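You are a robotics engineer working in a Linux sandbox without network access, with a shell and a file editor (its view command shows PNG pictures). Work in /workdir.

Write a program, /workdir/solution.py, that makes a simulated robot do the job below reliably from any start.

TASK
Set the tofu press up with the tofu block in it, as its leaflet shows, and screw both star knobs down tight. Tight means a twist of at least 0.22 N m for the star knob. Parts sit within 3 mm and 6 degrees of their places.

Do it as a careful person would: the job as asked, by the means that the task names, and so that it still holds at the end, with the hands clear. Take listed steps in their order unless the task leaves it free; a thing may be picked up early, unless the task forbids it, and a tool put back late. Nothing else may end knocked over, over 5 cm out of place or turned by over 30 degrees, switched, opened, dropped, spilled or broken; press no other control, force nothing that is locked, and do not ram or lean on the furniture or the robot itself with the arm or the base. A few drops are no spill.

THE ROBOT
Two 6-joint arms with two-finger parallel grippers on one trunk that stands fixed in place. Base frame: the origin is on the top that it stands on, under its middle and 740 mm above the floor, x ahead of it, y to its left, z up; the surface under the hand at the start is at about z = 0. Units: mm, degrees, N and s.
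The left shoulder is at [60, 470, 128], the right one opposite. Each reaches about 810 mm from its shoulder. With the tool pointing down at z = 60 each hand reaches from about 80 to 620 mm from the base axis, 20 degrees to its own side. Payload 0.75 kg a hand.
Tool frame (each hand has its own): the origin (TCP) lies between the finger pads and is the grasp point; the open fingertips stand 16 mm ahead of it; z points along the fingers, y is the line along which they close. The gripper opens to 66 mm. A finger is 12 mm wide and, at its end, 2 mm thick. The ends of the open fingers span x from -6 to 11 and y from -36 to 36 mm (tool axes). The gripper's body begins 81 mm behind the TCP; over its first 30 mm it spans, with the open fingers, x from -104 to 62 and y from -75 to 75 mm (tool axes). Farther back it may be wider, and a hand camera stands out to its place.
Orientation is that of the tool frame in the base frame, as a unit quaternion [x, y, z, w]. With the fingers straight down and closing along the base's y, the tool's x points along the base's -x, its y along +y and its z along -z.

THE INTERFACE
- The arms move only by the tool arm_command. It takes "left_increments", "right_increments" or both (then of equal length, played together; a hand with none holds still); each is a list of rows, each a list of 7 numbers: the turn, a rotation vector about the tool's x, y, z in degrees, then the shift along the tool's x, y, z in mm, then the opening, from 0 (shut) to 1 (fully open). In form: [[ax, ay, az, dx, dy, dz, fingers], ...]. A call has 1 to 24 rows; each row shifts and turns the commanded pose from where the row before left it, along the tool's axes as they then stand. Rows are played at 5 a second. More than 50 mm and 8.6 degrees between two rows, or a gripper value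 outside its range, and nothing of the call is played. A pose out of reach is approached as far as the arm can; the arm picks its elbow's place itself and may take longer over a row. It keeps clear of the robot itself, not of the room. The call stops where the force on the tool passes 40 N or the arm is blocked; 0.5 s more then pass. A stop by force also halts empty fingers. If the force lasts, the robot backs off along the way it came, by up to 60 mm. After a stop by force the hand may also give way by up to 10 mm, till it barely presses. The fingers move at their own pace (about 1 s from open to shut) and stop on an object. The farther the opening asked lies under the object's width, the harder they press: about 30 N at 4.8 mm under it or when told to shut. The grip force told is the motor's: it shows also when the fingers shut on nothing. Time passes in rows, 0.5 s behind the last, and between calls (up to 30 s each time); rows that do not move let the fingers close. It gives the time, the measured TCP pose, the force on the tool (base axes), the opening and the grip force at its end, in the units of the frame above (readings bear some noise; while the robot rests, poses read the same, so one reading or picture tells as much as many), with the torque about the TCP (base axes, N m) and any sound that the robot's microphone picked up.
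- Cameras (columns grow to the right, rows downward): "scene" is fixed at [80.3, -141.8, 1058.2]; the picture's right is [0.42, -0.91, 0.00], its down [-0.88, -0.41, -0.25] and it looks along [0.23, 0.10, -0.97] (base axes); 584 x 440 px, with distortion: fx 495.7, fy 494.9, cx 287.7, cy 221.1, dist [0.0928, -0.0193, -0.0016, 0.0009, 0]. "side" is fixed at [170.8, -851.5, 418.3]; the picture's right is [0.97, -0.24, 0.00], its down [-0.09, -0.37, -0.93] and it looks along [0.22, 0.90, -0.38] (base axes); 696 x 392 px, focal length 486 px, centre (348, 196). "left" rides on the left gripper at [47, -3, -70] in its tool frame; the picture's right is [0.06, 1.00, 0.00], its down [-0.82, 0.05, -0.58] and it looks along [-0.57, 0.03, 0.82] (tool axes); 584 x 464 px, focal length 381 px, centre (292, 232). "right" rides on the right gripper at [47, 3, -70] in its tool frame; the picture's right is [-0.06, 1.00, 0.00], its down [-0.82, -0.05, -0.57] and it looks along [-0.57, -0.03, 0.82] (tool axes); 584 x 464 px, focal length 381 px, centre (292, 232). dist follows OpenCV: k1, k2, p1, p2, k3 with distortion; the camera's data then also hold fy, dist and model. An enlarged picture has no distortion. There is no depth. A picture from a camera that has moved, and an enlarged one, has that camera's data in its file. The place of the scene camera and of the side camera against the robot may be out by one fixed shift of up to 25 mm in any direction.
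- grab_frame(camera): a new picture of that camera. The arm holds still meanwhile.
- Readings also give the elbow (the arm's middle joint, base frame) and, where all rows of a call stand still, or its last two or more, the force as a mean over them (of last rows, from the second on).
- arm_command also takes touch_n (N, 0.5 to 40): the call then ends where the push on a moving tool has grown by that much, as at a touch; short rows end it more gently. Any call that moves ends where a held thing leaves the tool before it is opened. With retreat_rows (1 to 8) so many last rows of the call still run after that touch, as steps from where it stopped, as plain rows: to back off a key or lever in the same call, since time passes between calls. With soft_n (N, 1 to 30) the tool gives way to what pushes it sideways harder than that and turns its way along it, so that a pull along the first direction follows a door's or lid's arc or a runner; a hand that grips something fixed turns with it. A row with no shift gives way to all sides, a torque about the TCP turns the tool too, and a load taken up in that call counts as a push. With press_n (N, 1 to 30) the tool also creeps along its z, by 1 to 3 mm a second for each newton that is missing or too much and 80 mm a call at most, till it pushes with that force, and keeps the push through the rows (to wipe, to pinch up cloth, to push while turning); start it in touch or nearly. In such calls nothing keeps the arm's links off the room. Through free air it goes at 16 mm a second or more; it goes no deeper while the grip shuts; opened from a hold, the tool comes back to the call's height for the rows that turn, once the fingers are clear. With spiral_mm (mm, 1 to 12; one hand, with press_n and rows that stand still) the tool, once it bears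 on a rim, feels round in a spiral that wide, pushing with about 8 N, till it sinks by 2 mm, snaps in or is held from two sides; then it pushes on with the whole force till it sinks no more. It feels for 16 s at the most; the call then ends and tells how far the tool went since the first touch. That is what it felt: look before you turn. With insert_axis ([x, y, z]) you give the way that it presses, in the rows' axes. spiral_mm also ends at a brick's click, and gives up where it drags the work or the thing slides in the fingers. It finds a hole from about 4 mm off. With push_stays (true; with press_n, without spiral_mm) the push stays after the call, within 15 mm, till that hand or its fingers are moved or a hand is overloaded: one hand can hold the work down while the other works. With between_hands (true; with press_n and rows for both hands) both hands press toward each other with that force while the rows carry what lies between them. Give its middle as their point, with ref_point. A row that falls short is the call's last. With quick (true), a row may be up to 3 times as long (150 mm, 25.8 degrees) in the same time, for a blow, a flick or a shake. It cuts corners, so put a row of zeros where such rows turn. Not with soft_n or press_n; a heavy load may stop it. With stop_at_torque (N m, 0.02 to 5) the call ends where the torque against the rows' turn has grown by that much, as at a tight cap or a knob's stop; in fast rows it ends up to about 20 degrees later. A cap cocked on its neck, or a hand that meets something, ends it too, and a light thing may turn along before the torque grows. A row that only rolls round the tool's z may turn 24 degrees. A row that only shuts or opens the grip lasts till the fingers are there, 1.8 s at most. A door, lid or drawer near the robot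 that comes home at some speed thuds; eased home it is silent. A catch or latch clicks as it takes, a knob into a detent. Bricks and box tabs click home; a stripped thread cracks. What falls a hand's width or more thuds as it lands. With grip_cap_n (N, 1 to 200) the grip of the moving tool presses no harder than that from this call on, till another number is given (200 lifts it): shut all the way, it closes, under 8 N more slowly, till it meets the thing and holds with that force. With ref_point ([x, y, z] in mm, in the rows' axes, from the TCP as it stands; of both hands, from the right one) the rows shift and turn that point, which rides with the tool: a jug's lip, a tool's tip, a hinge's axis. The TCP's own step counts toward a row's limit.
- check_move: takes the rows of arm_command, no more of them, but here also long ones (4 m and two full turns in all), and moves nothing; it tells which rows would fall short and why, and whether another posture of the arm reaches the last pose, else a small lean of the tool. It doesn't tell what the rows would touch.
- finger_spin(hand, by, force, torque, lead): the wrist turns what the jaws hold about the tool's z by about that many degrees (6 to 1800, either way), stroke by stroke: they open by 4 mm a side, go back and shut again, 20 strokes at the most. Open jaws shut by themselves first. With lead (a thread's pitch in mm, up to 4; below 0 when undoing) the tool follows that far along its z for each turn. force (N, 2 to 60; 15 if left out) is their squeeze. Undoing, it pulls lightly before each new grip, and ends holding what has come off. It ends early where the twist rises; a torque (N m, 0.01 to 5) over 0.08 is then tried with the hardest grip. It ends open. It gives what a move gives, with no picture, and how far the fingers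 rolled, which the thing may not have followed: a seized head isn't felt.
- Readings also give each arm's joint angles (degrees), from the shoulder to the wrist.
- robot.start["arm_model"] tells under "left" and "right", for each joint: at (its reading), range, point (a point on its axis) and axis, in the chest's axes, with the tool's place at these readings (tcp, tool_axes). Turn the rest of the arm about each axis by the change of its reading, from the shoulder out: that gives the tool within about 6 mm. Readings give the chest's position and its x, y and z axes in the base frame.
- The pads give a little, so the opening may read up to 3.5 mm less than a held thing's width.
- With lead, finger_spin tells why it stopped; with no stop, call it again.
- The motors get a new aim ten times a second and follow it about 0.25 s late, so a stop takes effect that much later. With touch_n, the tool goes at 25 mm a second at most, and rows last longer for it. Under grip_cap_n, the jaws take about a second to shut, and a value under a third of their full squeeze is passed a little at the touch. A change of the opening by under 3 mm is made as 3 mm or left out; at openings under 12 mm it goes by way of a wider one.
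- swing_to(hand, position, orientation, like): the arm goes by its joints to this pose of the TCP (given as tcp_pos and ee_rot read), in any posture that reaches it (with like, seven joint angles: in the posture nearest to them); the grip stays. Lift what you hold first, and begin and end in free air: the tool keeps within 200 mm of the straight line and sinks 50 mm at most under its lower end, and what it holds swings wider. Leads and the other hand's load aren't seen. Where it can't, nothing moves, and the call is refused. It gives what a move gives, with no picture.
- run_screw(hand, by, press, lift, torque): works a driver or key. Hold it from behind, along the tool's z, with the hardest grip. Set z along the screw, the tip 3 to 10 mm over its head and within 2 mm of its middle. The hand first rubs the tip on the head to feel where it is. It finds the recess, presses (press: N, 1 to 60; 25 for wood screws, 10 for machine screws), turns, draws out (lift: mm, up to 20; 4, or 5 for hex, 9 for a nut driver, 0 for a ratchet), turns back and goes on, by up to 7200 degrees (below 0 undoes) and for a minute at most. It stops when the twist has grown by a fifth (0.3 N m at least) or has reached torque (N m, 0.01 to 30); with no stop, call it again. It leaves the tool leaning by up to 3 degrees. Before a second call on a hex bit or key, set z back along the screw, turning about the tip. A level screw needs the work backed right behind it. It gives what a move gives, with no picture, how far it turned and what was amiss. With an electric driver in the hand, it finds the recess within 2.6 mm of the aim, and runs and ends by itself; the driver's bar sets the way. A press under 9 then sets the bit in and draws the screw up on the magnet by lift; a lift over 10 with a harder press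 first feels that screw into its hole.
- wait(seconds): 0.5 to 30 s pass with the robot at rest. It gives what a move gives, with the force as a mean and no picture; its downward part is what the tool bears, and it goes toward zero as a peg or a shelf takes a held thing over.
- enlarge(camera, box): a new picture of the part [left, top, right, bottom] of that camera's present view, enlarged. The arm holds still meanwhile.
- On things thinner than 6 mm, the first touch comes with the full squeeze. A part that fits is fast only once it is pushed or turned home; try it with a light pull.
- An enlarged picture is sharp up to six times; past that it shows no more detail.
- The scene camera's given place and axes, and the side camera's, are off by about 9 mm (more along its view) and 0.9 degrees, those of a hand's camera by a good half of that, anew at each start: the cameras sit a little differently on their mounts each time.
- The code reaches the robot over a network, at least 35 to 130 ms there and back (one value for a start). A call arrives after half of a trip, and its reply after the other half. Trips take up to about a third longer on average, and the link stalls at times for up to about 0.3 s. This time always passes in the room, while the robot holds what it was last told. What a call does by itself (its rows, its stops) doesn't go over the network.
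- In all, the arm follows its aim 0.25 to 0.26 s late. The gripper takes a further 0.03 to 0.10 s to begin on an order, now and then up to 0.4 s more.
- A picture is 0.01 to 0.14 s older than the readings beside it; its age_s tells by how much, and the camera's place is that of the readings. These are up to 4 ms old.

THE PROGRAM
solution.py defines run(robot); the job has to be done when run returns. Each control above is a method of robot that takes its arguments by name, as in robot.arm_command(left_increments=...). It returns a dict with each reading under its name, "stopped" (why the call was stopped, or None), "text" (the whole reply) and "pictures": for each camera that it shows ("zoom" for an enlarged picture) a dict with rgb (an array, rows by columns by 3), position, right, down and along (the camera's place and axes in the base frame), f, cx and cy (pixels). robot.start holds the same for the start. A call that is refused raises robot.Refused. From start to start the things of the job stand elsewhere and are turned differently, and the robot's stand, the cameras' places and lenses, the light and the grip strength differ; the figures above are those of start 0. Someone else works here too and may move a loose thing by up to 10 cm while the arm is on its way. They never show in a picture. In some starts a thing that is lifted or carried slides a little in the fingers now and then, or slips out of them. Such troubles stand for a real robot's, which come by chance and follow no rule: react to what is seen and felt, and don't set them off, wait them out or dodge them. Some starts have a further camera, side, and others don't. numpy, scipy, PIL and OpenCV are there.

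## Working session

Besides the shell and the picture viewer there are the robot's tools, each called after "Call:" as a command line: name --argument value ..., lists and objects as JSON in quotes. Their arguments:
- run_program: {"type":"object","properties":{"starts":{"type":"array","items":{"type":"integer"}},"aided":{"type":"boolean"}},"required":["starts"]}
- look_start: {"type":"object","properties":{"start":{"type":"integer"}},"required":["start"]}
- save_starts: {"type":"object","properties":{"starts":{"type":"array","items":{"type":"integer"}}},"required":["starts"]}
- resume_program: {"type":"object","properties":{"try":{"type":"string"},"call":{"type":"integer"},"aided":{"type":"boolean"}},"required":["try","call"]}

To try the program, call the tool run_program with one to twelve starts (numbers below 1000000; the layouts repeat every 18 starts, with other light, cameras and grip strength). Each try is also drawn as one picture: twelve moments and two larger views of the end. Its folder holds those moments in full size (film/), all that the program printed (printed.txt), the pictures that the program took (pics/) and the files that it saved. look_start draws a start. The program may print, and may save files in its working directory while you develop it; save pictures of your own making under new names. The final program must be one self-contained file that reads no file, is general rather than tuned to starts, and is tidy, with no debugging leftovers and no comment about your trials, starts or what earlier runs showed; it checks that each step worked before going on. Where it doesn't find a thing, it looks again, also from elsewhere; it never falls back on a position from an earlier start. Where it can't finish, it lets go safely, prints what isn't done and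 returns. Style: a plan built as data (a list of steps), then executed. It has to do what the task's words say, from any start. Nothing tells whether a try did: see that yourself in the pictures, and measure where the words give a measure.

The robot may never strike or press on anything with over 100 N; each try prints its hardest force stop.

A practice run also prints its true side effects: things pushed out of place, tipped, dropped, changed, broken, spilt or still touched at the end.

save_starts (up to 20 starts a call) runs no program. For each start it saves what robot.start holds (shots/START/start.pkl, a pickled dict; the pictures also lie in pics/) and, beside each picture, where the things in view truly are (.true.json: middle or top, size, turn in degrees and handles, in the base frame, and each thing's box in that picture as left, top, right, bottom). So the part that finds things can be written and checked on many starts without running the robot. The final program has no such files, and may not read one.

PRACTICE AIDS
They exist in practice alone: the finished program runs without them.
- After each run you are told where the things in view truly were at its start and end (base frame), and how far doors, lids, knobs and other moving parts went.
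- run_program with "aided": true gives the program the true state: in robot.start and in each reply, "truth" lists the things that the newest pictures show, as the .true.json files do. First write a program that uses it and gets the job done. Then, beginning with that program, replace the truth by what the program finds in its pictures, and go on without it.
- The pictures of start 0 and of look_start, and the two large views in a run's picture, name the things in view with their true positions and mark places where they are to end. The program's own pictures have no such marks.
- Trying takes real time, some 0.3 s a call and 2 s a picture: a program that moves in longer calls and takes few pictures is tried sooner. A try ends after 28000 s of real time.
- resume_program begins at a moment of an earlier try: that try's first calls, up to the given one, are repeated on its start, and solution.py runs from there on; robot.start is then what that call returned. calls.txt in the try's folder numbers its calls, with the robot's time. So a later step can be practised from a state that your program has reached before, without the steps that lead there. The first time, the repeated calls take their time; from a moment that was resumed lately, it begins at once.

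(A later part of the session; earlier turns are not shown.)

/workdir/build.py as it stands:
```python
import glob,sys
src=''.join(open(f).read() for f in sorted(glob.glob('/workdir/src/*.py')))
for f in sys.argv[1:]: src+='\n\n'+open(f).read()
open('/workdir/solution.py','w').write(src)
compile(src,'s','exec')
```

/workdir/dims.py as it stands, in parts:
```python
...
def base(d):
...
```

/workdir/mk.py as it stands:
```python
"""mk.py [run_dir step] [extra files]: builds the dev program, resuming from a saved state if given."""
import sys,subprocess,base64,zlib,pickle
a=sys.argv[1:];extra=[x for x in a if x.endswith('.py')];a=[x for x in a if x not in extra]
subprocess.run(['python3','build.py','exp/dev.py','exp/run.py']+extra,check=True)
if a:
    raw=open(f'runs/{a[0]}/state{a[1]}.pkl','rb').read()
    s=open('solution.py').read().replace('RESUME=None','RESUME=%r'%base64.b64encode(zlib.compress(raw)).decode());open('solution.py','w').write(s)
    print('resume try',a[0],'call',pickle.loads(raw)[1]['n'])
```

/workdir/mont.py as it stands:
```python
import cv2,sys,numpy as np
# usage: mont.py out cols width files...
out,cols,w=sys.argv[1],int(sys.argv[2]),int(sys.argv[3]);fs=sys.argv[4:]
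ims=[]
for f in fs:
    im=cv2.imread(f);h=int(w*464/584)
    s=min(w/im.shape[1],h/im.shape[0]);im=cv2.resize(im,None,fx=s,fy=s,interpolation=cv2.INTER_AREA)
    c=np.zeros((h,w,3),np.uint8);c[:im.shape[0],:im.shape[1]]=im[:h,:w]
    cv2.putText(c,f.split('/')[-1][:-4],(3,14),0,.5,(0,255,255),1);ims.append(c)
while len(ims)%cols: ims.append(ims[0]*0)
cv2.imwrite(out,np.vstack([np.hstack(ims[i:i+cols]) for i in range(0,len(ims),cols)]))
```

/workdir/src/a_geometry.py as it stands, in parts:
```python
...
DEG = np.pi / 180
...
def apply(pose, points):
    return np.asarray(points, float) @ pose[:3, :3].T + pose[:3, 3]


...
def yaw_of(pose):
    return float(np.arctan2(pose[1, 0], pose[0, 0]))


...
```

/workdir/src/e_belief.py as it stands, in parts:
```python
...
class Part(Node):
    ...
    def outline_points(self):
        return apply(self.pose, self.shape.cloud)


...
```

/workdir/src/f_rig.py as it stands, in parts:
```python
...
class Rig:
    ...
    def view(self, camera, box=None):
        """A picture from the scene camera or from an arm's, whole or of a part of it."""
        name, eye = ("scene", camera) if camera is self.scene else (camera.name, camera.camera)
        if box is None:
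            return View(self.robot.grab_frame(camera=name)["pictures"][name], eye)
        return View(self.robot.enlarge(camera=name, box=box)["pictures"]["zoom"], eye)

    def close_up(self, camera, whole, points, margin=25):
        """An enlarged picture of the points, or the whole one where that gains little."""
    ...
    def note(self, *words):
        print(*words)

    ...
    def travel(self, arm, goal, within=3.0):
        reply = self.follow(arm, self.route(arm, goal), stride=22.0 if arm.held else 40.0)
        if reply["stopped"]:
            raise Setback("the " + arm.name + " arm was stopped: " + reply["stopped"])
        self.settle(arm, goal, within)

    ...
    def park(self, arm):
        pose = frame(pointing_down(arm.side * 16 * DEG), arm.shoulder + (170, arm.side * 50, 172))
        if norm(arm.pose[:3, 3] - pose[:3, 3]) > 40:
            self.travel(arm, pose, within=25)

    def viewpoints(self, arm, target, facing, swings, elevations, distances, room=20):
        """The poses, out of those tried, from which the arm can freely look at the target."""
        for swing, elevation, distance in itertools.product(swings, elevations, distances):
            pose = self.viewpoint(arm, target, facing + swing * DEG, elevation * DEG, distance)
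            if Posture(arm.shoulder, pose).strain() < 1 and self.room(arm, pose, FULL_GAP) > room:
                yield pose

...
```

```bash
cd /workdir && ./lg 027_start11 1400 | grep -v "^fit.* ok\|down\|load" | cut -c1-200 | head -120
```

```text
# PARTS [('leaflet', [529.0, 94.0]), ('base', [257.0, 85.0]), ('board', [256.0, 87.0]), ('pan', [258.0, 86.0]), ('grid', [258.0, 85.0]), ('block', [256.0, 84.0]), ('knob', [428.0, 43.0]), ('knob', [32
# == 4 put a steel collar on the first rod call 265 cpu 0
# hold steel collar right 1.12 [0. 0. 1.] 119.99999999999999 lean 0 
# grip steel collar 28.5 200 [ 0.28 -0.35 16.56] [ 0.9 -0.1 6.3]
# over [ 0.56 -0.13 -0. 0.49 0.22 3.16]
# then [ 0.31 51.27 0. 0.42] [-2.1 -5.2 -2.9]
# felt stopped in row 3 (right hand): it sank and bears again, or is held from two sides; the commanded pose is now the measured one [-0.4 -1.6 1.4]
# now [ 0.91 -4.34 0. 1.51]
# slid [0.17 3.33 0. 0.2 ] [ 1.1 2.8 -0.3]
# CONFIRM steel collar True [0.39 0.16 0. 0.64]
# == 5 put a steel collar on the second rod call 316 cpu 4
# hold steel collar left 4.16 [0. 0. 1.] 0.0 lean 0 
# grip steel collar 28.8 200 [-1.23 -0.14 15.76] [ 4.3 -7.7 10.7]
# over [0.18 0.12 0.3 0.02 0.78 0.91]
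# then [ 0.26 38.44 0. 0.25] [-0.2 0.1 0.9]
fit025 left base BAD sh 1.00 n 4 sur 0.0 rot [-0.01 -0.01 0. ] pos [-0.02 0.03 0.06] TRUE-est [-2. 1. -0.] tilt 0
# now [ 0.42 38.46 0. 0.15]
# slid [0.14 1.9 0. 0.17] [ 0.1 -0.6 0.8]
# CONFIRM steel collar True [0.37 0.49 0. 0.49]
# == 6 put a spacer sleeve on the first rod call 370 cpu 9
# hold spacer sleeve right 1.32 [0. 0. 7.] 59.99999999999999 lean 0 
# grip spacer sleeve 18.9 200 [ 0.83 -0.15 23.29] [0.1 1.4 6.2]
# over [ 0.09 -0.02 0.05 -0.49 -0.32 2.19]
# then [ 0.44 39.31 0. 0.2 ] [-0.8 -1.5 -0.7]
# felt stopped in row 3 (right hand): it sank and bears again, or is held from two sides; the commanded pose is now the measured one [-1.5 -1.8 5.3]
fit040 right spacer sleeve BAD sh 0.23 n 259 sur 141.7 rot [ 0.27 -0.28 0.11] pos [ -5.49 -11.99 -4.65] TRUE-est [ 3. 13. 5.] tilt 1
fit041 right spacer sleeve BAD sh 0.29 n 304 sur 12.1 rot [ 1.87 -0.45 -0.6 ] pos [ -7.92 -13.48 2.7 ] TRUE-est [ 6. 15. -2.] tilt 1
# Setback: the spacer sleeve has shifted in the fingers
# hold spacer sleeve right 1.36 [0. 0. 7.] 59.99999999999999 lean 0 
# grip spacer sleeve 18.6 200 [ 1.56 0.21 23.67] [-2.1 -1.7 3.7]
# over [-0.06 0.09 -0.01 -0.18 -0.35 4.24]
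# then [ 0.41 31.2 0. 0.12] [1.9 4.2 1.4]
# now [ 0.43 31.22 0. 0.07]
# slid [0.72 1.11 0. 0.07] [-1.7 -4.4 0.1]
fit061 right spacer sleeve BAD sh 0.18 n 269 sur 87.3 rot [ 4.32 -1.58 0.02] pos [-1.18 -5.74 -3.07] TRUE-est [-2. 8. 4.] tilt 0
# CONFIRM spacer sleeve False [ 0. -0. 0. 0.]
# Setback: the spacer sleeve does not sit right
# hold spacer sleeve left 2.19 [0. 0. 7.] 270.0 lean 6 
# grip spacer sleeve 18.6 200 [-0.16 -0.32 22.42] [-1.5 3.3 0.9]
# over [-0.18 -0.19 -0.02 -0.55 0.35 3.17]
# then [ 0.48 30.85 0. 0.32] [ 0.9 -0.2 1.6]
# Setback: the base is not where it was
fit078 scene spacer sleeve BAD sh 1.00 n 14 sur 0.0 rot [ 0.03 -0.06 -0. ] pos [ 0.22 -0.23 -0.07] TRUE-est [-2. 1. 0.] tilt 0
# candidate spacer sleeve 0.97 [168.4 -89.7] 0
# hold spacer sleeve left 1.38 [0. 0. 7.] 330.0 lean 6 
# grip spacer sleeve 18.0 200 [ 1.42 -0.45 23.07] [1.3 0.3 5.1]
# over [0. 0.22 0.02 0.28 0.33 3.68]
# then [ 0.3 31.15 0. 0.24] [-0.9 1.2 0.3]
fit091 left base BAD sh 0.45 n 22 sur 2.8 rot [0.01 0.05 0.12] pos [ 0.05 0.27 -0.09] TRUE-est [-3. 0. -0.] tilt 0
# now [ 1.19 30.78 0. 0.23]
# slid [ 0.61 -1.86 0. 0.28] [ 0.2 -1.1 2.7]
# CONFIRM spacer sleeve True [0.72 0.58 0. 0.03]
# == 7 put a spacer sleeve on the second rod call 630 cpu 27
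# hold spacer sleeve left 1.67 [0. 0. 7.] 270.0 lean 6 
# grip spacer sleeve 18.9 200 [ 1.44 0. 23.79] [-0.6 3.3 3.7]
# over [ 0.16 -0.05 -0.1 -0.73 -0.25 1.82]
# then [ 0.26 31.84 0. 0.1 ] [ 1.3 -0.5 1.7]
# now [ 0.39 31.88 0. 0.09]
# slid [ 0.12 -1.65 0. 0.25] [ 0.6 -2.2 1.4]
# CONFIRM spacer sleeve True [0.28 1.19 0. 0.09]
# == 8 put a star knob on the first rod call 679 cpu 30
# hold star knob right 0.29 [0. 0. 8.] 72.0 lean 0 
# grip star knob 35.4 200 [-0.8 0.85 23.55] [-0.2 -0.8 4.4]
fit113 right base BAD sh 0.25 n 8 sur 0.0 rot [-0. -0. -0.] pos [-0. -0. 0.] TRUE-est [-3. 1. -0.] tilt 0
fit116 right base BAD sh 0.00 n 0 sur 0.0 rot [0. 0. 0.] pos [0. 0. 0.] TRUE-est [-3. 1. -0.] tilt 0
# over [ 0.13 0.02 0.11 -0.46 -0.14 2.61]
# then [0.36 0.29 0. 0.05] [-2.2 -3.4 6.4]
fit119 right base BAD sh 0.00 n 0 sur 0.0 rot [0. 0. 0.] pos [0. 0. 0.] TRUE-est [-3. 1. -0.] tilt 0
# now [0.28 0.3 0. 0.51]
# slid [0.45 0.32 0. 0.14] [ 1.5 0.1 13.4]
# CONFIRM star knob True [0.2 0.27 0. 1.06]
# stroke right 216.0 lean -0.0
# grip star knob 35.4 200 [ 0.65 -0.17 23.94] [ 2.2 4.8 -0.3]
# turned 216 twist 0.0 -0.06 F [-1.4 -1.6 -0.2] knob [ 89.97 0.23 127.75] base [257.1 86.15] -82.3 None
# grip star knob 35.4 200 [ 0.78 -0.06 23.14] [ 1.2 2.5 -0.8]
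# turned 215 twist -0.01 -0.03 F [1.6 5.5 1.2] knob [ 89.97 0.03 126.94] base [256.7 85.51] -82.9 None
# grip star knob 35.4 200 [ 1.4 0.06 23.03] [2.1 5.2 0. ]
# turned 216 twist 0.01 -0.04 F [2.9 6.1 2.4] knob [ 90.01 0.05 126.6 ] base [256.14 84.69] -83.2 None
# grip star knob 35.4 200 [ 0.11 -0.1 23.07] [1.4 1.4 1.6]
# turned 215 twist 0.01 -0.05 F [ 1.9 1.9 -0.2] knob [ 90.03 0.06 125.68] base [256.15 84.61] -83.4 None
# grip star knob 35.7 200 [ 0.2 -0.13 22.92] [2.1 3.1 8.7]
# turned 216 twist -0.02 -0.02 F [-1.3 -3.1 0.2] knob [ 89.95 0.05 124.86] base [256.07 84.69] -83.4 None
# grip star knob 35.7 200 [ 0.63 -0.39 22.25] [ 2. 3.5 -0.4]
# turned 216 twist 0.01 -0.03 F [-0.8 -1.2 0.8] knob [ 89.97 0.07 124.1 ] base [256.1 84.78] -83.3 None
# grip star knob 35.7 200 [ 1.62 -0.29 22.39] [-1.9 -1.9 0.8]
# turned 216 twist -0.02 -0.03 F [ 2.5 3.6 10.1] knob [ 89.93 0.05 123.29] base [256.1 84.76] -83.4 None
# grip star knob 35.7 200 [ 0.19 -0.25 22.89] [2.5 6.2 0.1]
# turned 215 twist -0.0 -0.08 F [-1.3 -1.5 -7.8] knob [ 89.93 0.04 122.57] base [256.01 84.95] -83.4 None
# grip star knob 35.7 200 [ 0.64 -0.44 22.9 ] [ 2.5 3.2 -0.2]
# turned 215 twist -0.05 -0.02 F [ 1.4 2.8 -0.7] knob [ 89.99 0.02 121.68] base [255.09 84.15] -84.0 None
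# grip star knob 35.7 200 [-0.3 -0.18 25.96] [1.4 1.2 1.5]
# turned 215 twist -0.05 -0.05 F [ 2. 2.1 -0.2] knob [ 89.99 0.02 120.96] base [255.01 83.81] -84.1 None
# grip star knob 35.7 200 [ 0.14 -0.35 22.68] [2.4 5.1 1. ]
# turned 216 twist -0.06 -0.06 F [2.4 5. 3.5] knob [ 89.96 0.04 120.27] base [254.97 83.74] -84.2 None
# grip star knob 35.7 200 [ 0.6 -0.57 24.43] [1.4 1.8 0.5]
# turned 216 twist -0.06 -0.05 F [-0.6 -3.1 0.8] knob [ 89.97 0.03 119.58] base [254.71 83.7 ] -84.2 None
# grip star knob 35.7 200 [ 0.94 -0.58 23.97] [ 2.7 6. -0.1]
# turned 215 twist -0.02 -0.06 F [-2.2 -5. -3.1] knob [ 89.98 0.05 118.81] base [254.69 83.55] -84.2 None
# grip star knob 36.0 200 [ 1. -0.15 21.81] [2.9 8. 0. ]
# turned 215 twist -0.01 -0.08 F [ 1. 3.5 -0.5] knob [ 90.04 0.01 117.94] base [254.07 82.43] -84.8 None
# grip star knob 35.7 200 [ 0.42 -0.86 24.96] [-2.2 -1.2 0.4]
# turned 216 twist -0.02 -0.03 F [-1.6 -5. 3.2] knob [ 89.91 -0.01 117.19] base [253.68 82.37] -85.2 None
# grip star knob 36.0 200 [ 0.1 -0.56 22.41] [ 1.5 3.4 -0.2]
# turned 3 twist 0.02 0.05 F [-1. -2.5 0.4] knob [ 90.04 0.02 116.46] base [253.64 82.02] -85.2 stopped in row 3 (right hand): the torque grew by the amount asked; the commanded pose is now the measur
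# == 10 put a star knob on the second rod call 910 cpu 37
# hold star knob left 0.45 [0. 0. 8.] 288.0 lean 6 
# grip star knob 35.4 200 [ 2.13 -0.22 24.05] [ 1.7 -2. 7.8]
# over [ 0.25 -0.03 0.08 -0.51 0.67 1.64]
# then [ 0.65 -0.34 0. 0.03] [ 0.1 -0.7 9.4]
fit166 left base BAD sh 0.00 n 0 sur 0.0 rot [0. 0. 0.] pos [0. 0. 0.] TRUE-est [-3. 1. -0.] tilt 0
# now [ 0.61 -0.37 0. 0.91]
# slid [ 0.61 -0.37 0. 0.91] [ 0.1 -0.7 9.4]
# CONFIRM star knob True [ 0.12 -0.39 0. 0.89]
# stroke left 216.0 lean -0.0
fit171 left base BAD sh 1.00 n 6 sur 0.0 rot [-0.01 -0.01 0. ] pos [ 0.04 -0.12 0.04] TRUE-est [-3. 1. -0.] tilt 0
# grip star knob 35.4 200 [ 0.48 0.27 24.22] [-1.2 -0.4 3.7]
# turned 215 twist -0.01 -0.06 F [-0.5 1.5 7.9] knob [-89.82 0.06 127.16] base [253. 81.95] -85.1 None
fit173 left base BAD sh 1.00 n 6 sur 0.0 rot [-0.01 -0.01 0.03] pos [ 0.05 -0.21 0.04] TRUE-est [-3. 1. -0.] tilt 0
# grip star knob 35.4 200 [ 0.82 -0.01 24.27] [ 2. -1.8 -0.3]
# turned 216 twist 0.02 -0.03 F [-1.2 2.6 0.9] knob [-89.99 0.01 126.45] base [253.23 81.6 ] -85.2 None
```

```bash
cd /workdir && ./lg 027_start11 1400 | grep -v "^fit.* ok\|down\|load\|grip star" | cut -c1-150 | tail -n 16; python3 mont.py tmp/a.jpg 3 500 runs/027_start11/fit0{39,40,41,60,61,91}.jpg
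```

```text
fit177 left base BAD sh 1.00 n 6 sur 0.0 rot [ 0.01 0. -0.03] pos [-0.05 0.11 -0.02] TRUE-est [-3. 1. -0.] tilt 0
# turned 216 twist 0.03 -0.06 F [-1.8 3.5 -0.2] knob [-89.99 0. 125.03] base [252.78 81.46] -85.0 None
fit179 left base BAD sh 1.00 n 6 sur 0.1 rot [ 0.04 0.01 -0.16] pos [-0.28 0.66 -0.11] TRUE-est [-2. 2. -0.] tilt 0
# turned 216 twist -0.01 -0.06 F [ 0.5 -4.9 1.3] knob [-90.02 0.01 124.35] base [253.05 82.03] -85.1 None
fit181 left base BAD sh 1.00 n 5 sur 0.1 rot [ 0.03 0.01 -0.16] pos [-0.27 0.5 -0.08] TRUE-est [-3. 2. -0.] tilt 0
# turned 216 twist -0.02 -0.06 F [ 3.6 -7.8 1. ] knob [-90.01 -0.01 123.64] base [252.57 82.24] -85.1 None
fit183 left base BAD sh 1.00 n 6 sur 0.1 rot [ 0.03 0.01 -0.14] pos [-0.24 0.45 -0.07] TRUE-est [-2. 1. -0.] tilt 0
# turned 216 twist 0.0 -0.05 F [-1.7 2.2 1.1] knob [-90.02 0. 122.84] base [252.68 82.78] -85.1 None
fit185 left base BAD sh 1.00 n 6 sur 0.0 rot [-0. -0. 0.07] pos [ 0.09 -0.02 0.01] TRUE-est [-3. 1. -0.] tilt 0
# turned 215 twist 0.01 -0.04 F [ 0.7 -0.7 3.5] knob [-90. -0.01 122.16] base [252.43 82.75] -85.0 None
fit187 left base BAD sh 1.00 n 7 sur 0.0 rot [ 0.01 0. -0.01] pos [-0.05 0.19 -0.03] TRUE-est [-2. 1. -0.] tilt 0
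# turned 215 twist 0.02 -0.05 F [ 0.3 -2.7 0.1] knob [-90. 0.01 121.36] base [252.61 82.84] -85.1 None
fit189 left base BAD sh 1.00 n 5 sur 0.0 rot [0.01 0. 0.01] pos [-0.01 0.09 -0.01] TRUE-est [-3. 2. -0.] tilt 0
# turned 214 twist 0.02 -0.31 F [-3.3 2.7 0.4] knob [-90.01 0. 120.72] base [252.56 83.26] -85.2 None
fit191 left base BAD sh 1.00 n 5 sur 0.0 rot [-0.02 -0.01 0.16] pos [ 0.25 -0.23 0.04] TRUE-est [-3. 2. -0.] tilt 0
# turned 5 twist -0.01 0.11 F [ 0.7 -0.3 1.7] knob [-89.99 -0. 119.78] base [252.45 83.08] -85.2 stopped in row 3 (left hand): the torque grew by the 
```

View /workdir/tmp/a.jpg

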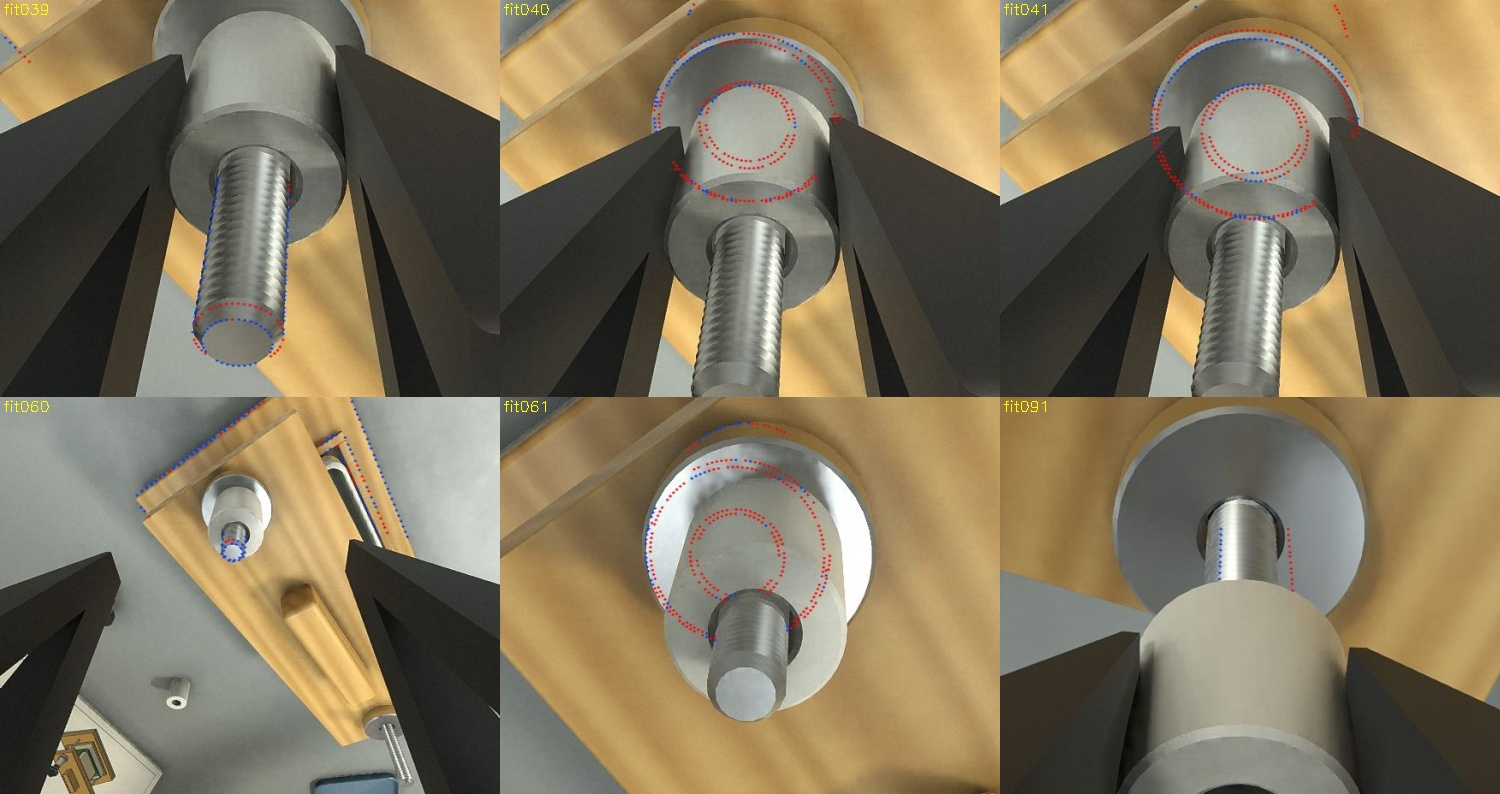

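```bash
cd /workdir && ls runs/027_start11/film | tr '\n' ' '; ls runs/027_start11/pics | tail -4; python3 - <<'EOF'
import cv2
im=cv2.imread('/workdir/runs/027_start11/film.png');print(im.shape);cv2.imwrite('/workdir/tmp/b.png',im[600:])
EOF
python3 mont.py tmp/a.jpg 3 500 runs/027_start11/fit{159,161,163,164,169,191}.jpg; grep -n "^fit1\(3\|4\|5\|6\).*knob" runs/027_start11/fits.txt | cut -c1-170 | sed 's/  */ /g' | tail -n 14
```

```text
00_204s.png 01_260s.png 02_309s.png 03_385s.png 04_479s.png 05_510s.png 06_594s.png 07_643s.png 08_797s.png 09_984s.png 10_1152s.png 11_1332s.png 998_zoom.json
998_zoom.png
999_zoom.json
999_zoom.png
(1000, 1280, 3)
337:fit143 right star knob ok sh 0.83 n 237 sur 0.1 rot [-0.15 -0.15 -0.26] pos [0.13 0.06 0.03] TRUE-est [-3. 1. -0.] tilt 0
341:fit145 right star knob ok sh 0.81 n 238 sur 0.4 rot [-0.24 -0.22 -0.21] pos [0.22 0.15 0.03] TRUE-est [-3. 1. -1.] tilt 0
345:fit147 right star knob ok sh 0.81 n 244 sur 0.4 rot [-0.32 -0.28 -0.08] pos [0.12 0.11 0.07] TRUE-est [-3. 1. -0.] tilt 0
349:fit149 right star knob ok sh 0.83 n 241 sur 0.5 rot [-0.27 -0.29 -0.28] pos [ 0.2 0.13 -0.12] TRUE-est [-3. 1. -0.] tilt 0
353:fit151 right star knob ok sh 0.85 n 234 sur 0.2 rot [-0.09 -0.15 -0.48] pos [ 0.07 -0.08 -0.26] TRUE-est [-3. 1. -0.] tilt 0
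357:fit153 right star knob ok sh 0.83 n 229 sur 0.3 rot [-0.02 -0.06 -0.05] pos [-0.04 0.26 -0.11] TRUE-est [-3. 0. -1.] tilt 0
361:fit155 right star knob ok sh 0.84 n 236 sur 0.2 rot [-0.07 -0.2 -0.4 ] pos [ 0.11 -0.08 0.08] TRUE-est [-3. 1. -0.] tilt 0
365:fit156 left star knob ok sh 0.85 n 198 sur 3.2 rot [ 0.21 0.07 -0.15] pos [ 0.46 1.02 -2.09] TRUE-est [-3. 1. 2.] tilt 0
367:fit157 left star knob ok sh 0.89 n 216 sur 0.1 rot [0.04 0.02 0. ] pos [-0.3 0.1 0.05] TRUE-est [-3. 2. 1.] tilt 0
369:fit158 left star knob ok sh 0.80 n 180 sur 0.3 rot [0.48 0.61 0.03] pos [ 0.35 -0.19 0.19] TRUE-est [-3. 2. 0.] tilt 2
373:fit161 left star knob ok sh 0.84 n 181 sur 0.0 rot [-0.06 -0.03 -0.04] pos [0.01 0.02 0.05] TRUE-est [-3. 1. -0.] tilt 1
377:fit164 left star knob ok sh 0.84 n 181 sur 0.0 rot [-0.01 -0. -0.01] pos [-0. -0. 0.] TRUE-est [-3. 1. -0.] tilt 1
392:fit167 left star knob ok sh 0.82 n 181 sur 0.7 rot [ 0.91 0.27 -0. ] pos [-0.05 0.17 -0.1 ] TRUE-est [-2. 2. 0.] tilt 0
397:fit169 left star knob ok sh 0.89 n 205 sur 0.9 rot [ 0.87 0.3 -0. ] pos [ 0.12 -0.15 -0.48] TRUE-est [-2. 2. 0.] tilt 0
```

View /workdir/tmp/a.jpg

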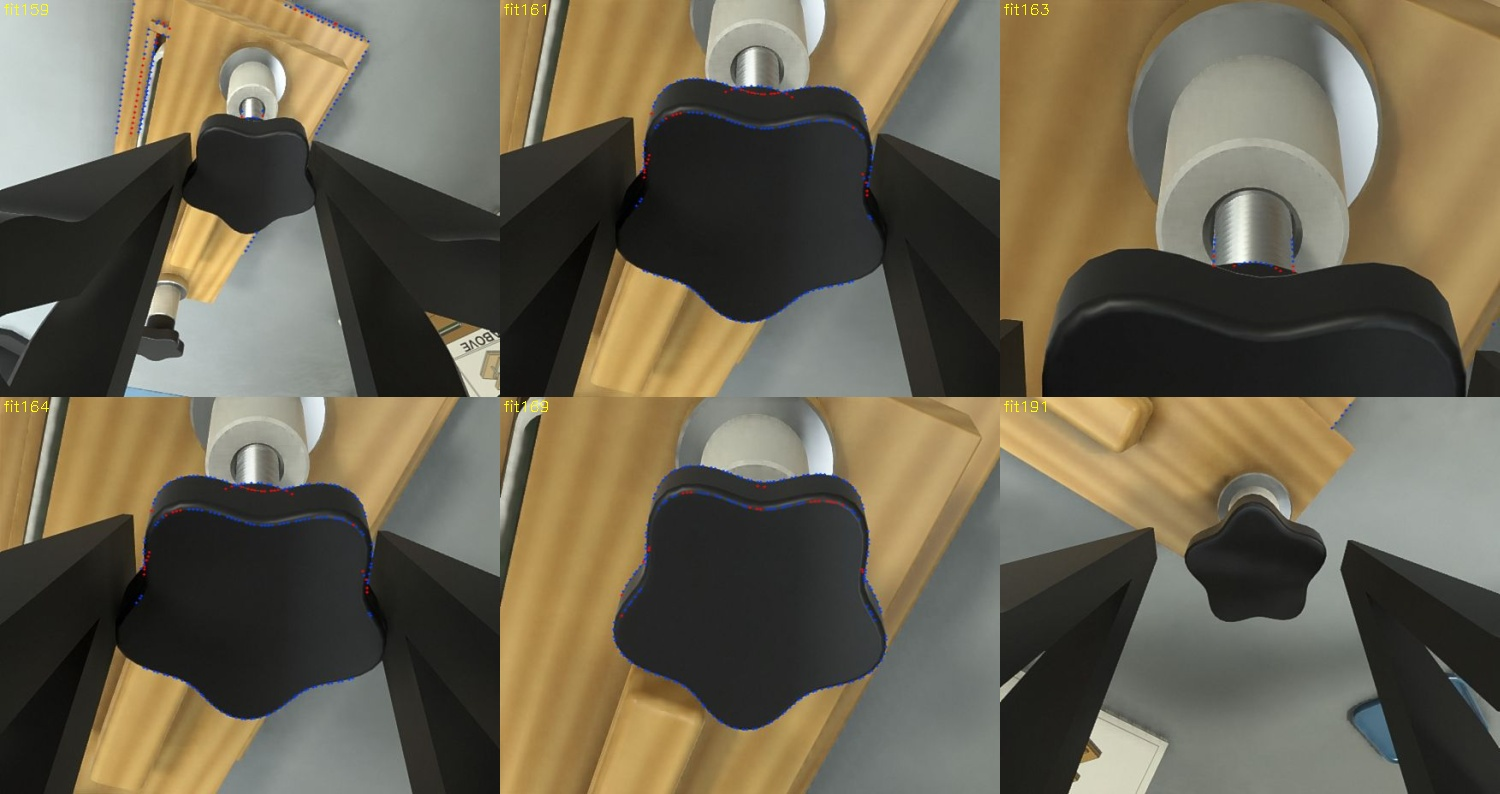

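```bash
cd /workdir && cat > exp/t_side.py <<'EOF'
def truths(self):
    t=self.robot.last['truth'];t=t['things'] if isinstance(t,dict) else t
    return [(x['name'].split()[-1],x['centre'][2],x.get('tilt'),x['size'][2]) for x in t if x['name'].split()[-1] in('block','board','collar','sleeve','knob') ]
def side(self,arm):
    target=apply(self.base.pose,(0,0,90))
    for f in (90,-90):
        for pose in itertools.islice(self.viewpoints(arm,target,yaw_of(self.base.pose)+f*DEG,(0,15,-15,30,-30,45,-45,60,-60),(12,18,25,32),(260,220,300),15),1):
            self.travel(arm,pose,within=12);return
def t_side(self,step):
    arm=self.arms[0];other=self.arms[1]
    self.park(other)
    for pose in itertools.islice(self.viewpoints(arm,apply(self.leaflet.pose,(67,0,133)),yaw_of(self.leaflet.pose),(0,-15,-30),(25,32,40),(420,380,340),15),1):
        self.travel(arm,pose,within=12);w=self.view(arm);self.close_up(arm,w,self.leaflet.outline_points())
        self.view(arm,[100,60,300,220]);self.view(arm,[280,60,480,220]);self.view(arm,[100,200,300,360]);self.view(arm,[280,200,480,360])
    self.park(arm)
    side(self,other);w=self.view(other);self.close_up(other,w,self.base.outline_points());self.note(truths(self))
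    t=self.robot.last['truth'];self.note(t if len(str(t))<300 else str(t)[:1500])
    raise Exception('end')
PLAN=PLAN[:11]+[PLAN[11]._replace(action=t_side)]
EOF
python3 mk.py 027_start11 11 exp/t_side.py
```

```text
resume try 027_start11 call 962
```

Call:
resume_program --try "027_start11" --call 962 --aided true

```text
start 11: the program ran to its end; ended at 1099 s after 23 calls; force stops 0; side effects: none; picture: runs/028_start11/film.png
truly, at the start (base frame, mm): press base middle [254.0, 87.0, 66.0], turned 98.0 degrees; drip pan middle [440.0, 309.0, 11.0], turned 91.0 degrees; draining grid middle [237.0, 286.0, 19.0], turned 180.0 degrees; tofu block middle [320.0, 487.0, 25.0], turned -102.0 degrees; pressing board middle [435.0, -205.0, 17.0], turned -94.0 degrees; steel collar middle [121.0, -14.0, 4.0], turned -79.0 degrees; spacer sleeve middle [423.0, 170.0, 12.0], turned -65.0 degrees; steel collar middle [239.0, -76.0, 4.0], turned 72.0 degrees; spacer sleeve middle [255.0, -203.0, 12.0], turned 39.0 degrees; star knob middle [325.0, -291.0, 11.0], turned 112.0 degrees; star knob middle [425.0, 45.0, 11.0], turned 177.0 degrees; tofu press leaflet middle [624.0, 93.0, 133.0], turned -92.0 degrees; tofu dish middle [320.0, 487.0, 5.0], turned -102.0 degrees
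truly, at the end (base frame, mm): press base middle [253.0, 84.0, 66.0], turned 96.0 degrees; drip pan middle [254.0, 84.0, 31.0], turned 96.0 degrees; draining grid middle [256.0, 84.0, 43.0], turned 96.0 degrees; tofu block middle [255.0, 84.0, 53.0], turned 96.0 degrees; pressing board middle [253.0, 84.0, 91.0], turned -84.0 degrees; steel collar middle [262.0, -6.0, 92.0], turned -163.0 degrees; spacer sleeve middle [287.0, -88.0, 10.0], turned 58.0 degrees; steel collar middle [243.0, 174.0, 92.0], turned -12.0 degrees; spacer sleeve middle [243.0, 174.0, 108.0], turned 56.0 degrees; star knob middle [262.0, -6.0, 130.0], turned 120.0 degrees; star knob middle [244.0, 173.0, 138.0], turned 149.0 degrees; tofu dish middle [320.0, 487.0, 5.0], turned -102.0 degrees; juice glass middle [397.0, -740.0, 43.0], turned -90.0 degrees
```

```bash
cd /workdir && ./lg 028_start11 14 | cut -c1-600; sed 's/ *$//' runs/028_start11/printed.txt | sed -n 4p | cut -c1-900; ls runs/028_start11/pics/*.png | tr '\n' ' '
```

```text
# PARTS [('leaflet', [529.0, 94.0]), ('base', [253.0, 82.0]), ('board', [253.0, 84.0]), ('pan', [254.0, 83.0]), ('grid', [255.0, 82.0]), ('block', [253.0, 81.0]), ('knob', [245.0, 171.0]), ('knob', [261.0, -8.0]), ('collar', [261.
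# == 11 screw the second knob down call 963 cpu 1
# [('block', 53.0, 0, 42.0), ('board', 91.0, 0, 34.0), ('collar', 92.0, 0, 8.0), ('sleeve', 10.0, 90, 24.0), ('collar', 92.0, 0, 8.0), ('sleeve', 108.0, 0, 24.0), ('knob', 130.0, 0, 21.0), ('knob', 138.0, 0, 21.0)]
# [{'name': 'press base', 'centre': [253.0, 84.0, 66.0], 'size': [224.0, 140.0, 133.0], 'yaw': 96.0, 'tilt': 0, 'foot_top_z': [0.0, 133.0]}, {'name': 'drip pan', 'centre': [254.0, 84.0, 31.0], 'size': [140.0, 104.0, 22.0], 'yaw': 
Traceback (most recent call last):
  File "solution.py", line 1864, in run
    if not g.carry_out(step): g.note('GAVE UP');break
  File "solution.py", line 1772, in carry_out
    step.action(self, step)
  File "solution.py", line 1889, in t_side
    raise Exception('end')
Exception: end
[{'name': 'press base', 'centre': [253.0, 84.0, 66.0], 'size': [224.0, 140.0, 133.0], 'yaw': 96.0, 'tilt': 0, 'foot_top_z': [0.0, 133.0]}, {'name': 'drip pan', 'centre': [254.0, 84.0, 31.0], 'size': [140.0, 104.0, 22.0], 'yaw': 96.0, 'tilt': 0, 'foot_top_z': [20.0, 42.0]}, {'name': 'draining grid', 'centre': [256.0, 84.0, 43.0], 'size': [128.0, 88.0, 38.0], 'yaw': 96.0, 'tilt': 0, 'foot_top_z': [24.0, 62.0]}, {'name': 'tofu block', 'centre': [255.0, 84.0, 53.0], 'size': [98.0, 56.0, 42.0], 'yaw': 96.0, 'tilt': 0, 'foot_top_z': [32.0, 74.0]}, {'name': 'pressing board', 'centre': [253.0, 84.0, 91.0], 'size': [216.0, 80.0, 34.0], 'yaw': -84.0, 'tilt': 0, 'foot_top_z': [74.0, 108.0]}, {'name': 'steel collar', 'centre': [262.0, -6.0, 92.0], 'size': [30.0, 29.0, 8.0], 'yaw': -163.0, 'tilt': 0, 'foot_top_z': [88.0, 96.0]}, {'name': 'spacer sleeve', 'centre': [287.0, -88.0, 10.0], 'size': [20.0,
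runs/028_start11/pics/1025_zoom.png runs/028_start11/pics/1030_left.png runs/028_start11/pics/1031_zoom.png runs/028_start11/pics/1032_zoom.png runs/028_start11/pics/1033_zoom.png runs/028_start11/pics/1034_zoom.png runs/028_start11/pics/1045_right.png runs/028_start11/pics/1046_zoom.png runs/028_start11/pics/1048_scene.png 
```

```bash
cd /workdir && python3 mont.py tmp/a.jpg 3 584 runs/028_start11/pics/{1030_left,1031_zoom,1032_zoom,1033_zoom,1034_zoom,1046_zoom}.png; python3 - <<'EOF'
import cv2,numpy as np
a=cv2.imread('/workdir/tmp/a.jpg');h=464
t=[a[r*h:(r+1)*h,c*584:(c+1)*584][::-1,::-1] for r in range(2) for c in range(3)]
cv2.imwrite('/workdir/tmp/a.jpg',np.vstack([np.hstack(t[:3]),np.hstack(t[3:])]))
EOF
```

```text
(no output)
```

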